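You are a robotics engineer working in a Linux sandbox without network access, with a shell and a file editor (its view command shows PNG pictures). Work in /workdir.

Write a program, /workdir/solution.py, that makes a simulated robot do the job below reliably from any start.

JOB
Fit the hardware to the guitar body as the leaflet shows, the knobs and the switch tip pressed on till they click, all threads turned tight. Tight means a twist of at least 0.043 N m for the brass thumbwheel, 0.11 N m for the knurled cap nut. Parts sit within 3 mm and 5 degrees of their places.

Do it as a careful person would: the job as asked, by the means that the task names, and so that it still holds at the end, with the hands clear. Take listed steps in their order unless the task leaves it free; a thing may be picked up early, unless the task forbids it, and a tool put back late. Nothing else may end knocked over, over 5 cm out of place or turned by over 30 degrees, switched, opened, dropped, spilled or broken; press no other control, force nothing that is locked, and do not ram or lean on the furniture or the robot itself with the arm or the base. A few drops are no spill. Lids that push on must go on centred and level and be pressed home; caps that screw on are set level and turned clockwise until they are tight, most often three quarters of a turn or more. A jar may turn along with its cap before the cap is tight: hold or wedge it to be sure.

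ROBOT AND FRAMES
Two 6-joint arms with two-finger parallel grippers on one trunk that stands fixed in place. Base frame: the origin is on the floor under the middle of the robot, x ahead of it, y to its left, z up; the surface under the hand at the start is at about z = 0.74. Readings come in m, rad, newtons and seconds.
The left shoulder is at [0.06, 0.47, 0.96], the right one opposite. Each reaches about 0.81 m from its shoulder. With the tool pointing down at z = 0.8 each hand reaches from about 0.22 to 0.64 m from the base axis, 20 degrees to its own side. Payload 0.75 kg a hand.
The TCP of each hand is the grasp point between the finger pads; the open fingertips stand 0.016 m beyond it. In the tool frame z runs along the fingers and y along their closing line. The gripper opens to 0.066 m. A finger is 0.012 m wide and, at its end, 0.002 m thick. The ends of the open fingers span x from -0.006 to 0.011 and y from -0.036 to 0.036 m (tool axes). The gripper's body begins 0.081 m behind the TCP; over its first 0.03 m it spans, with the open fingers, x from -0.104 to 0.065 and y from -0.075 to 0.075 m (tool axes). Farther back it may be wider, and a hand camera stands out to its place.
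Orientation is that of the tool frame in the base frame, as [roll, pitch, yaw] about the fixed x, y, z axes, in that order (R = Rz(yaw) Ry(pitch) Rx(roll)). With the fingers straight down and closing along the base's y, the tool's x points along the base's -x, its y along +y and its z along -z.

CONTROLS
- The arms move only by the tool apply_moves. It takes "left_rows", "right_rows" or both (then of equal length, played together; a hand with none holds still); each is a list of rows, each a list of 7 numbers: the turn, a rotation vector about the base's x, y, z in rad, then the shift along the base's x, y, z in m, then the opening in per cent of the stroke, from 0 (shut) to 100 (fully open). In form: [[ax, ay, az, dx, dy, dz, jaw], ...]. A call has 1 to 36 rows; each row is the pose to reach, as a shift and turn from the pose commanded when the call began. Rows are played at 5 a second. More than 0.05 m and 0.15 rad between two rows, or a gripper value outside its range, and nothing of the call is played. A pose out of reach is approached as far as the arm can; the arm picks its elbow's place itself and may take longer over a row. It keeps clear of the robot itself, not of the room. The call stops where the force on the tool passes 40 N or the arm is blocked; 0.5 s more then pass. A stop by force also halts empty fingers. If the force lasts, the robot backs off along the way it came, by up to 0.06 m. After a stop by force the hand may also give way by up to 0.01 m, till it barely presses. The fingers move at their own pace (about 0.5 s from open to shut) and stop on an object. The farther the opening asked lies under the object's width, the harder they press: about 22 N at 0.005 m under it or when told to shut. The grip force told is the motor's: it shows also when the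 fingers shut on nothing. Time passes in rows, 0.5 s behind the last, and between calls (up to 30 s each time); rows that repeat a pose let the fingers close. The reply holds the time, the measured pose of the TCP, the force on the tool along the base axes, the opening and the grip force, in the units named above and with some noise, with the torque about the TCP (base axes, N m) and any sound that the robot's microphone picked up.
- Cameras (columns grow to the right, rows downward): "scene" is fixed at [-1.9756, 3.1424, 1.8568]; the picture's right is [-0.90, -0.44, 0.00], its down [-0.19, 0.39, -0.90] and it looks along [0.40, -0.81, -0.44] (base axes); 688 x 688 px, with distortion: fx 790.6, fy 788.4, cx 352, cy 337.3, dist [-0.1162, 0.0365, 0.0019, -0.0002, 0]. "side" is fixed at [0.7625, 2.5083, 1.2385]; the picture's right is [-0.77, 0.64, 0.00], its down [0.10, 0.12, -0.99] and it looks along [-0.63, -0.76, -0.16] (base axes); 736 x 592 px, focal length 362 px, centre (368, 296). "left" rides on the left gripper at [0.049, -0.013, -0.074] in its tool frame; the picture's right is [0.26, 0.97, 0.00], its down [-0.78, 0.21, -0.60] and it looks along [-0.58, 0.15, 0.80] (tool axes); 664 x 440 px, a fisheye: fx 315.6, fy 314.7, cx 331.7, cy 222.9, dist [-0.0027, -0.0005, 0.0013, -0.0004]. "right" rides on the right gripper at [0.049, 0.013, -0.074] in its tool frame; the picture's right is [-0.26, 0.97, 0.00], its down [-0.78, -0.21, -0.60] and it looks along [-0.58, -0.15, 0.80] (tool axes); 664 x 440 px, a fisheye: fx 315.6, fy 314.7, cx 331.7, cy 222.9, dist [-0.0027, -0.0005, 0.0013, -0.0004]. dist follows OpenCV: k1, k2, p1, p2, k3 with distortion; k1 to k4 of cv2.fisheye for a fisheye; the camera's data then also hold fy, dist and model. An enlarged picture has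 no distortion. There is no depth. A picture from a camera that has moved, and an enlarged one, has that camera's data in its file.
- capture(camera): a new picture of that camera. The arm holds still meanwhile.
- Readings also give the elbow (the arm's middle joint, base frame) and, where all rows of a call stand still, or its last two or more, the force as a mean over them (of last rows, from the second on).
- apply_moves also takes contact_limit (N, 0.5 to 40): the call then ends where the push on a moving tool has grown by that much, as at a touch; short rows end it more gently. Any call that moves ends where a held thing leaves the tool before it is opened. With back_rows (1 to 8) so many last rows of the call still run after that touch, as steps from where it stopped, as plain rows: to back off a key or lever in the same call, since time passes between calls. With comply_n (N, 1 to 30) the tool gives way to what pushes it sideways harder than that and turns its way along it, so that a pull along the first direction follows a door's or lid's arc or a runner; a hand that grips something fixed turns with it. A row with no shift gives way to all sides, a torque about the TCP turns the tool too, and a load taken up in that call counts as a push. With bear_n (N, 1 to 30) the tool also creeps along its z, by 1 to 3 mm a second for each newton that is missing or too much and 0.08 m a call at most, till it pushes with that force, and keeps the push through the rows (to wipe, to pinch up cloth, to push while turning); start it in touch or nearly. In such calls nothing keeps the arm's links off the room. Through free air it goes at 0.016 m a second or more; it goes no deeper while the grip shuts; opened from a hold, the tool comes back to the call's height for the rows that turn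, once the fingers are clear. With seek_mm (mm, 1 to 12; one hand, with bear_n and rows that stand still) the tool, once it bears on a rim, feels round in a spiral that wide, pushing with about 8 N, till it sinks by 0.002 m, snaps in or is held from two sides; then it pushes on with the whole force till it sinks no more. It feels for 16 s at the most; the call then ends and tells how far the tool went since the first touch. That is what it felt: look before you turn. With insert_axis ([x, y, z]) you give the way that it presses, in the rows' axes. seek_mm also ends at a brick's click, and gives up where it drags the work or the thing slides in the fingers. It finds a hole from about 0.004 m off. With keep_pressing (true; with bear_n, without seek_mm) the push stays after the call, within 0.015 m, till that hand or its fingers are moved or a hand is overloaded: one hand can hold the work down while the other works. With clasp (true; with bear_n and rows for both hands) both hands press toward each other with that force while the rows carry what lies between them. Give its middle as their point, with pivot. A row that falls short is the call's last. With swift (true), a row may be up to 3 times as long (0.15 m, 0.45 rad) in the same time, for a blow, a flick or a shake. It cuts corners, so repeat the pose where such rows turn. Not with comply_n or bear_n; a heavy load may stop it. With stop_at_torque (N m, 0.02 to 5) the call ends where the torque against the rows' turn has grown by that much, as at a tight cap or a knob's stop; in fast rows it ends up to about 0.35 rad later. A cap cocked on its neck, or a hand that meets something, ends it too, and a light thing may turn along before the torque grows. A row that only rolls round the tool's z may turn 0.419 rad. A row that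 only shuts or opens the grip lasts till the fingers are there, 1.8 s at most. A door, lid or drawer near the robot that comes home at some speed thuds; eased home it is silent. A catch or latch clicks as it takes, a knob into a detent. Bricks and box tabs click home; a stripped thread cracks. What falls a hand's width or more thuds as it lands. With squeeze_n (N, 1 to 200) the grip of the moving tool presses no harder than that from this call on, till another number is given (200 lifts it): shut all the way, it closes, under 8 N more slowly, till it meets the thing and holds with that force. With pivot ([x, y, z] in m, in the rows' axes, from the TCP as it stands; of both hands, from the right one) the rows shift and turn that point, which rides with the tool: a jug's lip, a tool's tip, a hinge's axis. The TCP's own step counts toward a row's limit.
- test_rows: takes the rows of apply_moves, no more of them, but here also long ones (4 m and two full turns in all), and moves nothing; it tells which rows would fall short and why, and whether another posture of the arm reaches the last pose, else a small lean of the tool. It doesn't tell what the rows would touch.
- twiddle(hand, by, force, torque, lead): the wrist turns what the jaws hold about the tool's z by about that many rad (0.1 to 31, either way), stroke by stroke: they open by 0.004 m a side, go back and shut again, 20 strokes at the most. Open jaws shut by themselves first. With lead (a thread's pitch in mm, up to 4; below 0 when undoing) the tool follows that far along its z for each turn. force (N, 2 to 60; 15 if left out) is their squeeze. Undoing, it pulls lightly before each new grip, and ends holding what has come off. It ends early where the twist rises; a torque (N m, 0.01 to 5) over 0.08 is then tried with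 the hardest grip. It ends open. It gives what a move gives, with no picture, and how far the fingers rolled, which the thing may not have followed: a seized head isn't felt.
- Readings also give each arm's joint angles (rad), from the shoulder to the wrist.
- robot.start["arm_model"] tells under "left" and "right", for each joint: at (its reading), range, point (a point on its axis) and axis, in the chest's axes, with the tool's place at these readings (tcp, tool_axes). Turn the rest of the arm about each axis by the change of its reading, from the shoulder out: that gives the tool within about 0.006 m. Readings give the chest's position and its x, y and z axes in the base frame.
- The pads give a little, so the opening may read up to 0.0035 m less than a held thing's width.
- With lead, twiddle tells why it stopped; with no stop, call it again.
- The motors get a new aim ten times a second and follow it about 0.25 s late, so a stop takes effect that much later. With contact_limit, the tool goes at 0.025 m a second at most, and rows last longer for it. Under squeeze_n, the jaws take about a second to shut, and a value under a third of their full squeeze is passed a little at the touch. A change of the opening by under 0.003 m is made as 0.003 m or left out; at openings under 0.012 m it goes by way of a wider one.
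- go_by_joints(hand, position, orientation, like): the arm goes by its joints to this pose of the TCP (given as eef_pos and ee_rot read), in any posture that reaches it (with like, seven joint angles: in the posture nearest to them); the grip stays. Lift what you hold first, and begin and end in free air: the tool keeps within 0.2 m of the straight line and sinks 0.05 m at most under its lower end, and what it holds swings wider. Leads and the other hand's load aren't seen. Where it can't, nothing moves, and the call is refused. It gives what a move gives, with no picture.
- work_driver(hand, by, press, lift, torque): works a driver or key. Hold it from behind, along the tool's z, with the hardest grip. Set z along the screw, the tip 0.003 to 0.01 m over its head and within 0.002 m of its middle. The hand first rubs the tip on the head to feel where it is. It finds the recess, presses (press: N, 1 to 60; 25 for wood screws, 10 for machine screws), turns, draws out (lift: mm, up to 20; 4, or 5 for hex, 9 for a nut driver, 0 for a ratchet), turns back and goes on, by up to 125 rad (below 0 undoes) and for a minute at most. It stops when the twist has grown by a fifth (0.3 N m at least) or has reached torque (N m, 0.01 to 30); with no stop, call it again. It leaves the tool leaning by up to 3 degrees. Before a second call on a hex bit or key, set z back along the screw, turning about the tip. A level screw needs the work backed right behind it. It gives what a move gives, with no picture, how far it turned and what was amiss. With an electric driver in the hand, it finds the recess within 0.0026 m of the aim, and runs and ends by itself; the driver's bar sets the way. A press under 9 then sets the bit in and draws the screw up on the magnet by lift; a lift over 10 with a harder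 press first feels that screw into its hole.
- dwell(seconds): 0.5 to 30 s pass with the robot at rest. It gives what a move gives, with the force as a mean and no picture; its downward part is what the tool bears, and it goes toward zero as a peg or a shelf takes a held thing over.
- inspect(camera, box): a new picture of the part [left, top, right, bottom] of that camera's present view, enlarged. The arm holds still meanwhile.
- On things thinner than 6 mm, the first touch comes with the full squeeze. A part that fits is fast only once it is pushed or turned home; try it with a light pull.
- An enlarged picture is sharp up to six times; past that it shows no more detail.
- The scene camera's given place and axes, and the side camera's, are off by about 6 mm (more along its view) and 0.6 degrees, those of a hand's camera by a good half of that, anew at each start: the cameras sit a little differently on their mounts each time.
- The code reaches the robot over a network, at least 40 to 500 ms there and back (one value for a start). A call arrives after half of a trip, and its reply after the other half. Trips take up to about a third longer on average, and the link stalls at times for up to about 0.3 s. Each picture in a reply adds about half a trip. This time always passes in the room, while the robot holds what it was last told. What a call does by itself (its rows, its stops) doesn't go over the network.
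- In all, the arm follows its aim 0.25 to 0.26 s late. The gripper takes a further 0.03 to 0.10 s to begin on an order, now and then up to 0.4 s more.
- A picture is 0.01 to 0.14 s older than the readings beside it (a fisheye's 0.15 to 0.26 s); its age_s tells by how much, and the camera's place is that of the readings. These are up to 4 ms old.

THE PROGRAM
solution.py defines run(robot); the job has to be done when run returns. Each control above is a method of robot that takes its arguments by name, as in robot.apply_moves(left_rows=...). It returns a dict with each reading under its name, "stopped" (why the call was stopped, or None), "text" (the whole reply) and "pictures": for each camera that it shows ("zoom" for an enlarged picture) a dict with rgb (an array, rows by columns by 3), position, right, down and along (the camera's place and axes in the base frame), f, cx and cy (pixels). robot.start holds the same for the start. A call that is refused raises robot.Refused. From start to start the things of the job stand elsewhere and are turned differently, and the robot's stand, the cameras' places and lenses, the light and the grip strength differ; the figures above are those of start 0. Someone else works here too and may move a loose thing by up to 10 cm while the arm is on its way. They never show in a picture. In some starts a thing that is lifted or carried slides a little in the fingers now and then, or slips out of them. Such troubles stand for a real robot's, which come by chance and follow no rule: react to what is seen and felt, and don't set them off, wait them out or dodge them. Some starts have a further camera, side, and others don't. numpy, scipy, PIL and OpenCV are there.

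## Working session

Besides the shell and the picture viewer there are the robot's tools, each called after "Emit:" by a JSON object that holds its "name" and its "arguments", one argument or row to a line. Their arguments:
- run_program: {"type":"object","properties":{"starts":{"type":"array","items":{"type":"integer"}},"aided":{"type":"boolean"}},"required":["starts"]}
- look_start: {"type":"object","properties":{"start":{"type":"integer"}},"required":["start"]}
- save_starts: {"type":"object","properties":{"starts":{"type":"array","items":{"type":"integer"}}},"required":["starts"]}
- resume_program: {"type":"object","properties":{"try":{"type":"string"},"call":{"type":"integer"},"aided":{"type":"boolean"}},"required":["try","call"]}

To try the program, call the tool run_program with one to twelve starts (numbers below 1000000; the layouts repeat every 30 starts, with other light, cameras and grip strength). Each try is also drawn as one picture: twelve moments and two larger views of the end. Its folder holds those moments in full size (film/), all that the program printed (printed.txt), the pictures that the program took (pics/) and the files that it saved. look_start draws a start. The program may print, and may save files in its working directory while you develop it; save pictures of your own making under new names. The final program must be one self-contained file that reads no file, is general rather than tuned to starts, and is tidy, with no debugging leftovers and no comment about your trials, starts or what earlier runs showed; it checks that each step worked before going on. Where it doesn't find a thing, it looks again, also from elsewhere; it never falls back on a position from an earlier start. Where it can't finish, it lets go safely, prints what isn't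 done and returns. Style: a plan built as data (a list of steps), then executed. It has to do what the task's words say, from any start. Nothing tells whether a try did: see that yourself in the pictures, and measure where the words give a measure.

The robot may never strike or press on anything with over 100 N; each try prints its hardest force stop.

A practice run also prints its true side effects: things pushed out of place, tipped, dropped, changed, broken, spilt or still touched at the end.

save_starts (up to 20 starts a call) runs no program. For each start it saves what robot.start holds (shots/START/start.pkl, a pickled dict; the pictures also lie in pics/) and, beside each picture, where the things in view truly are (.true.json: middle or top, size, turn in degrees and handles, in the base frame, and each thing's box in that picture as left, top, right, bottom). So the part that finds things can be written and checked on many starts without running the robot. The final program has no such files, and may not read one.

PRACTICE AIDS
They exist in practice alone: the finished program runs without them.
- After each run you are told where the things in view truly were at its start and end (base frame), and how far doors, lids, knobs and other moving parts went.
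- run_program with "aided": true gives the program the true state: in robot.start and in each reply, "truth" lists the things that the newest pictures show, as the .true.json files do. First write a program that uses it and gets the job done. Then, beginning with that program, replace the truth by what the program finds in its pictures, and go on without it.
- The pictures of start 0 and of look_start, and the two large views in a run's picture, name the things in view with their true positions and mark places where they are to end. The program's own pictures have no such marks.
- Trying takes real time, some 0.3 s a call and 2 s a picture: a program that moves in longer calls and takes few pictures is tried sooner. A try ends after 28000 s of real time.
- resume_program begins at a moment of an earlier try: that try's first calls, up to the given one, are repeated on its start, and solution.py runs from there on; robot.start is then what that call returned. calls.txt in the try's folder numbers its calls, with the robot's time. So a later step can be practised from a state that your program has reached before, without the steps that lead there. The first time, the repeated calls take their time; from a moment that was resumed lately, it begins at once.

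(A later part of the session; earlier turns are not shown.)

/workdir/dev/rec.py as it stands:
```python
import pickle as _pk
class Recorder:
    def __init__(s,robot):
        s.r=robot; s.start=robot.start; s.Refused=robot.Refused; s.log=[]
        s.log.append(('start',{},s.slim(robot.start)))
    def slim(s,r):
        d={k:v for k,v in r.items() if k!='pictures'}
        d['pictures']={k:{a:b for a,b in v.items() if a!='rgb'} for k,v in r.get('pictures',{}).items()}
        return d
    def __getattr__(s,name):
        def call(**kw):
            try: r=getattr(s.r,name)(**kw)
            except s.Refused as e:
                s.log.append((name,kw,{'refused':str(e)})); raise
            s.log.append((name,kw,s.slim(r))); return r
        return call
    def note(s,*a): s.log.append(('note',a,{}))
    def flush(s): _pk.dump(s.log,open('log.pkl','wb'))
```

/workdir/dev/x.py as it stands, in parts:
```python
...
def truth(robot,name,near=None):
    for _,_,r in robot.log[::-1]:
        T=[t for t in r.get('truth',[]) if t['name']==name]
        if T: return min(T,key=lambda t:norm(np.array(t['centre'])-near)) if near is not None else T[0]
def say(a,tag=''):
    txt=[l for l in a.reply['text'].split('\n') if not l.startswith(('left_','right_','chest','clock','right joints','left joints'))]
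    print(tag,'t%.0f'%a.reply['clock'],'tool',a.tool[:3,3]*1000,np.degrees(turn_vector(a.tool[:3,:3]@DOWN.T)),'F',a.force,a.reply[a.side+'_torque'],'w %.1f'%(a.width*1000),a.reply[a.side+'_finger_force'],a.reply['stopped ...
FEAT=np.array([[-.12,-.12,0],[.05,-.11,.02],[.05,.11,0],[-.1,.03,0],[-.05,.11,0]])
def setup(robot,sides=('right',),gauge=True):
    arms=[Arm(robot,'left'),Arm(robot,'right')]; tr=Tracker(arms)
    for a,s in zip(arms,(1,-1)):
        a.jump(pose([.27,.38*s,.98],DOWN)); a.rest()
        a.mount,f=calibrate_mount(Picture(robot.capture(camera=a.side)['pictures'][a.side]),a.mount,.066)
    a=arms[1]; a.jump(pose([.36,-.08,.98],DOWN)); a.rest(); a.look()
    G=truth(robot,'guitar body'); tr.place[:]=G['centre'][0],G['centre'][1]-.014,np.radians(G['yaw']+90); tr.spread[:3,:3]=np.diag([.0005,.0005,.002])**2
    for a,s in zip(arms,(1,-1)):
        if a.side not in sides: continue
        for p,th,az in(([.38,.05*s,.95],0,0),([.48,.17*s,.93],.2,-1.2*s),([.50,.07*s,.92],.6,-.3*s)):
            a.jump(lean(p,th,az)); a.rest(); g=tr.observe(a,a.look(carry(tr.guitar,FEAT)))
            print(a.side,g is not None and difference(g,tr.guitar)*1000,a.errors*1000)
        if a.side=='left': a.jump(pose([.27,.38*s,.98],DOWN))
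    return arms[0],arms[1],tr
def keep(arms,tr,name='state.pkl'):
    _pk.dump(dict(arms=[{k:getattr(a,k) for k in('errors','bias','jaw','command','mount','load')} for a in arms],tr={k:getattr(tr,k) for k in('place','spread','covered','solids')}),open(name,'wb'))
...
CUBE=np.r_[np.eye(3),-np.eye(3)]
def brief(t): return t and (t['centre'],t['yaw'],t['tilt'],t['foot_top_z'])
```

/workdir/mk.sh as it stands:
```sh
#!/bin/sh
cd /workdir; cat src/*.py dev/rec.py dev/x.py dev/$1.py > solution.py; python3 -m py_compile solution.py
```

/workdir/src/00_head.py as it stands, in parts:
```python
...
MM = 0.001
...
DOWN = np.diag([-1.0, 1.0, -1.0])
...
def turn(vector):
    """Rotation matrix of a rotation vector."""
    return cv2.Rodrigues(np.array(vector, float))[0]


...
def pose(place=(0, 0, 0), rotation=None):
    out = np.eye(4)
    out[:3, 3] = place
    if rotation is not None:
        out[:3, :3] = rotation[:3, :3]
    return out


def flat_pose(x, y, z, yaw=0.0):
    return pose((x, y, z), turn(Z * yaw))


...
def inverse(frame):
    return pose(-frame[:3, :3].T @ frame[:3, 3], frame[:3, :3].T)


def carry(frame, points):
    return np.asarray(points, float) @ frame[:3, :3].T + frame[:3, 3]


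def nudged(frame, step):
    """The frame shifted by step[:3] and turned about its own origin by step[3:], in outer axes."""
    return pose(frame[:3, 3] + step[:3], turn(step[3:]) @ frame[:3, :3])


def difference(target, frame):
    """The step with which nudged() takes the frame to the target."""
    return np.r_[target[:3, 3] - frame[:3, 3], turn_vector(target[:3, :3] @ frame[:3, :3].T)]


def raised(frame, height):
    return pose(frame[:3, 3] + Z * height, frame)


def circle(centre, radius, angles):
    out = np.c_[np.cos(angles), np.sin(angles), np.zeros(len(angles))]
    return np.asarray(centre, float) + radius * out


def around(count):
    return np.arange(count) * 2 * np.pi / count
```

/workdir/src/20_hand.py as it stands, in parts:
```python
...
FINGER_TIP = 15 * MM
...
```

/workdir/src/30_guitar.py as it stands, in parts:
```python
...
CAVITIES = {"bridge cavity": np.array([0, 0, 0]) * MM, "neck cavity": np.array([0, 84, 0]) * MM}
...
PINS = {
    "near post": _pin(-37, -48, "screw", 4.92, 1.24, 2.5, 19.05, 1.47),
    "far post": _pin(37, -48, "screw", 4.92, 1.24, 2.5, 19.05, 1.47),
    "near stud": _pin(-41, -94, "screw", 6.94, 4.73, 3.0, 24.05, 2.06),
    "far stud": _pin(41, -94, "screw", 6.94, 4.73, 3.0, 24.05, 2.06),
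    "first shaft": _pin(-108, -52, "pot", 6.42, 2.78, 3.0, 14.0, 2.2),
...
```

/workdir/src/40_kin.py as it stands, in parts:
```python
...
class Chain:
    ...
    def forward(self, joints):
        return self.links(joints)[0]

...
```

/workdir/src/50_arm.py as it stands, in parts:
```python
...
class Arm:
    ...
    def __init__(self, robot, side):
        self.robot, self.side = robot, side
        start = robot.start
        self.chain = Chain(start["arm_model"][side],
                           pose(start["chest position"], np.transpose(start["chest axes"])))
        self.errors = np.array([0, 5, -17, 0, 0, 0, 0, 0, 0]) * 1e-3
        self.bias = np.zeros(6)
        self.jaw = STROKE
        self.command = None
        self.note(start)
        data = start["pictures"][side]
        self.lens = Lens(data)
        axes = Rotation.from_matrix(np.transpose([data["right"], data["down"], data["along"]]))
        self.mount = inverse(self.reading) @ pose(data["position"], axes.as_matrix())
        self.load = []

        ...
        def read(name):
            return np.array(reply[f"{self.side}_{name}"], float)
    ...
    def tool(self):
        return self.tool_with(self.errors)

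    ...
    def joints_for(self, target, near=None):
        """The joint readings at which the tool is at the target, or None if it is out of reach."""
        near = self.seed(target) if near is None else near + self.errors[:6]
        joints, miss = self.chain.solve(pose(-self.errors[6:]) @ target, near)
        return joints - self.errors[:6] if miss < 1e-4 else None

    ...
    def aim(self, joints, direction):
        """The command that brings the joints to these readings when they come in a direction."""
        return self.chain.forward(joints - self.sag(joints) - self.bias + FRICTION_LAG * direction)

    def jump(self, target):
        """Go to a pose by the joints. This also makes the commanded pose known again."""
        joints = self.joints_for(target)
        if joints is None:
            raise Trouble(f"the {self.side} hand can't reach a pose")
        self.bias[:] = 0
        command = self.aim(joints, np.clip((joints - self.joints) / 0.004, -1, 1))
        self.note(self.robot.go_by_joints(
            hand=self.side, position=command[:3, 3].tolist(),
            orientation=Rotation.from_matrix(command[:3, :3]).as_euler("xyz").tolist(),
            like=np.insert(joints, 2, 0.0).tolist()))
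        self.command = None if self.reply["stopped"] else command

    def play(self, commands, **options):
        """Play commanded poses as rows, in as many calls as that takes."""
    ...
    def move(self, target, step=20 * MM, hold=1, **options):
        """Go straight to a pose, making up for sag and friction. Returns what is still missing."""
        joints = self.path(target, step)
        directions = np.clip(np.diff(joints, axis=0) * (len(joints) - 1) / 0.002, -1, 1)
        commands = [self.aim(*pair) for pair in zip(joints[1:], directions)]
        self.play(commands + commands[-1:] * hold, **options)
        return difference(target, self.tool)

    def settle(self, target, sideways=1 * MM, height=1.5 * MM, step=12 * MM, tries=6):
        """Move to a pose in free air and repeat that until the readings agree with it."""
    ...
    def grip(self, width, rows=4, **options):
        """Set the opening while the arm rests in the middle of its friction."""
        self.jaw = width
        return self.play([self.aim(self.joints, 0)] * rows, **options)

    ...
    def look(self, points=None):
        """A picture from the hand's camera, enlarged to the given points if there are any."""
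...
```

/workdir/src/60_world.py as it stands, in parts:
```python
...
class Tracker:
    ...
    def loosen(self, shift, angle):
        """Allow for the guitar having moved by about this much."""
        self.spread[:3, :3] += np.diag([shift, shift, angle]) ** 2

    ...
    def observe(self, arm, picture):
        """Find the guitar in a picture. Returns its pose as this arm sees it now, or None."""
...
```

View /tmp/a.png

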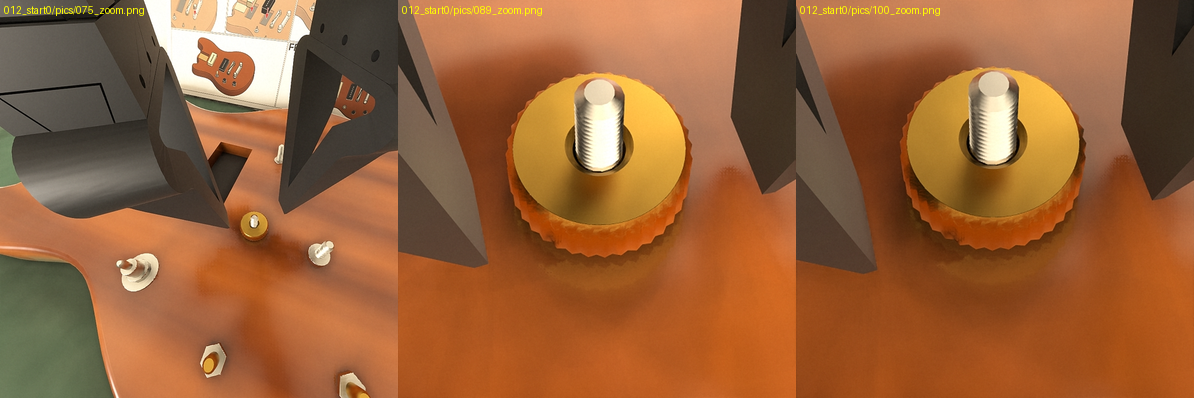

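```bash
cd /workdir; python3 - <<'E'
s=open('src/50_arm.py').read()
s=s.replace('''                self.command = None
                break
''','''                self.command = self.reading
                break
''').replace('''        self.command = None if self.reply["stopped"] else command''','''        self.command = self.reading if self.reply["stopped"] else command''')
open('src/50_arm.py','w').write(s)
s=open('dev/x.py').read()
s=s.replace("G['centre'][1]-.014","G['centre'][1]-.018").replace("'left joints'))]","'left joints','left_','stopped in'))]")
s+='''
import os
def ticket(name):
    for i in range(99):
        try: os.mkdir(f'/tmp/ticket_{name}_{i}'); return i
        except FileExistsError: pass
def cyl(r,z0,z1): return np.vstack([circle(Z*z,r,around(12)) for z in(z0,z1)])
def xpick(robot,a,P,tipz,width,x=.002,sq=200,r=.02):
    """P: part frame at its foot; closing line along the part's y"""
    g=pose([P[0,3],P[1,3],tipz+FINGER_TIP],P[:3,:3]@DOWN)@pose([-x,0,0])
    a.load=[]; a.jump(raised(g,.07)); a.grip(min(width+.016,.066),2); a.settle(raised(g,.03),.002,.003); a.look(P[:3,3]+r*CUBE+Z*.007)
    a.settle(g,height=.8*MM); a.grip(0,5,squeeze_n=sq); say(a,'gripped'); held=inverse(a.tool)@P; held[1,3]=0
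    a.move(raised(a.tool,.08)); a.look(carry(a.tool@held,r*CUBE+Z*.007)); return held
def xover(robot,a,tr,held,place,h,az):
    def target(G,hh): return pose(carry(G,place+Z*(h+hh)),G[:3,:3]@turn(Z*az))@inverse(held)
    a.jump(target(tr.guitar,.04)); a.settle(target(tr.guitar,.025),.003,.003)
    G=tr.observe(a,a.look(carry(tr.guitar,FEAT))); print('seen',G is not None and difference(G,tr.guitar)*1000)
    if G is None: G=tr.guitar
    return lambda hh:target(G,hh)
def rolls(a,q,lo,hi,step,**kw):
    return a.play([a.aim(np.r_[q[:5],v],0) for v in np.linspace(lo,hi,int(abs(hi-lo)/step)+2)[1:]],**kw)
def at_joints(a,q): return pose(a.errors[6:])@a.chain.forward(q+a.errors[:6])
'''
open('dev/x.py','w').write(s)
E
cat > dev/e5.py <<'E'
def screwtest(robot,a,tr,name,P,tipz,dia,pinname,mode,tip_end):
    held=xpick(robot,a,P,tipz,dia); pin=PINS[pinname]; a.load=[carry(held,cyl(dia/2+.001,0,.014))]
    T=xover(robot,a,tr,held,pin.place,pin.height,.6)
    a.settle(T(.004),.7*MM)
    for h in(-.006,-.012,-.02): m=a.move(T(h),step=.003,hold=1); say(a,f'h {h} miss {m*1000}')
    def see(): a.look(carry(tr.guitar,pin.place+.02*CUBE+Z*.01)); print('   ',brief(truth(robot,name,a.tool[:3,3])),brief(truth(robot,'guitar body')))
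    see()
    c=(T(0)@held)[:3,3]; c[2]=a.tool[2,3]-.001
    q=a.joints_for(pose(c,T(0)),a.joints); a.jaw=dia+.012; a.play([a.aim(q,0)]*2)
    def stroke(lo,hi,sq,step,dz=0,**kw):
        q=a.joints_for(pose(c-Z*dz,T(0)),a.joints)
        rolls(a,q,a.joints[5],lo,.4); q[5]=lo; a.settle(at_joints(a,q),1.2*MM,1*MM,tries=3)
        a.jaw=0; a.play([a.aim(q,0)]*(3 if sq>20 else 6),squeeze_n=sq)
        rolls(a,q,lo,hi,step,**kw); say(a,f'sq {sq} turned {a.joints[5]-lo:.2f} lag {1000*(hi-a.joints[5]):.0f}')
        a.jaw=dia+.012; a.play([a.aim(np.r_[q[:5],a.joints[5]],0)]*2); see()
    if mode==0:
        for i in range(4): stroke(-2.8,2.8,200,.35,min(i*.0006,tip_end))
        for sq in(5,5,5,5,5,5,8,8,12,12,16,200,200,200): stroke(0,.7,sq,.1,tip_end)
    else:
        for i in range(8): stroke(-2.8,2.8,200,.12,min(i*.0006,tip_end),stop_at_torque=[.05,.08][mode-1])
        for i in range(3): stroke(0,1,200,.1,tip_end)
def presstest(robot,a,tr,name,P,tipz,dia,pinname,mode):
    held=xpick(robot,a,P,tipz,dia); pin=PINS[pinname]; a.load=[carry(held,cyl(dia/2+.001,0,.018))]
    T=xover(robot,a,tr,held,pin.place,pin.height,.6)
    def see(): a.look(carry(tr.guitar,pin.place+.02*CUBE+Z*.015)); print('   ',brief(truth(robot,name,a.tool[:3,3])),brief(truth(robot,'guitar body')))
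    a.settle(T(.004),.7*MM); see()
    for h in(-.006,-.012,-.02): m=a.move(T(h),step=.003,hold=1); say(a,f'h {h} miss {m*1000}')
    see()
    if mode==0:
        for h in(-.03,-.04,-.055,-.07):
            a.play([raised(a.command,-.005*(i+1)) for i in range(3)]); say(a,f'h {h} miss {difference(T(0),a.tool)*1000}'); see()
    else:
        for n in(6,12,20,28):
            a.play([a.command]*15,bear_n=n); say(a,f'bear {n} miss {difference(T(0),a.tool)*1000}'); see()
    a.command=None; a.grip(dia+.014); a.play([raised(a.command,.02),raised(a.command,.05)]); see()
def main(robot):
    k=ticket('e5'); print('experiment',k)
    l,a,tr=setup(robot,('left','right') if k>=6 else ('right',))
    if k in(0,1,2): screwtest(robot,a,tr,'brass thumbwheel',flat_pose(.493,-.351,.756,.3),.7575,.019,'near post',k,.003)
    if k==3: screwtest(robot,a,tr,'knurled cap nut',flat_pose(.413,-.457,.74,.3),.744,.018,'near stud',0,.003)
    if k in(4,5):
        presstest(robot,a,tr,'control knob',flat_pose(.345,-.047,.74,.8),.745,.023,'first shaft',k-4)
        presstest(robot,a,tr,'switch tip',flat_pose(.383,-.33,.74,.3),.743,.011,'lever',k-4)
    if k>=6:
        pin=PINS['near post']; g=pose(carry(tr.guitar,pin.place+Z*(.004+FINGER_TIP)),turn(Z*(np.pi/2))@DOWN)@pose([-.003,0,0])
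        a.jump(raised(g,.05)); a.grip(.025); a.settle(raised(g,.02)); a.settle(g); a.grip(0); say(a,'post')
        for d in(.04,.08,.12,.16):
            a.move(pose([-d,0.01,0])@g,step=.008); say(a,f'pull {d}'); a.look(); print(brief(truth(robot,'guitar body')))
        a.move(a.tool); a.grip(.025); a.move(raised(a.tool,.12)); a.look()
        G=truth(robot,'guitar body'); yaw=np.radians(G['yaw']+90); tr.place[:]=*(G['centre'][:2]-turn(Z*yaw)[:2,1]*.018),yaw; tr.loosen(.003,.02)
        print(tr.observe(a,a.look(carry(tr.guitar,FEAT))) is not None,tr.place*1000); a.jump(pose([.27,-.38,.98],DOWN))
        held=xpick(robot,l,flat_pose(.517,.315,.74,np.radians(-78)),.756,.036,r=.05)
        l.load=[carry(held,np.array([[x,y,z] for x in(-.043,.043) for y in(-.018,.018) for z in(0,.026)]))]
        T=xover(robot,l,tr,held,CAVITIES['neck cavity'],0,0)
        def see(): l.look(carry(l.tool@held,.055*CUBE)); print('   ',brief(truth(robot,'black pickup')),brief(truth(robot,'guitar body')),(l.tool@held)[:3,3]*1000)
        l.settle(T(.004),.6*MM); see()
        for h in(-.004,-.01): m=l.move(T(h),step=.002,hold=1); say(l,f'h {h} miss {m*1000}'); see()
        if k==6: l.play([l.command]*10,bear_n=5,seek_mm=4); say(l,'seek'); see()
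        else:
            c=l.command
            for amp in(1,2):
                l.play([nudged(c,amp*np.array([.002*np.cos(i*.7),.002*np.sin(i*.7),0,0,0,.012*np.sin(i*.3)])) for i in range(35)]+[c]); say(l,'wiggle'); see()
            m=l.move(T(-.025),step=.002,hold=1); say(l,f'miss {m*1000}'); see()
        l.command=None; l.grip(.05); l.play([raised(l.command,.02),raised(l.command,.05)]); see()
    keep([l,a],tr)
E
./mk.sh e5; rm -rf /tmp/ticket_e5*
```

```text
(no output)
```

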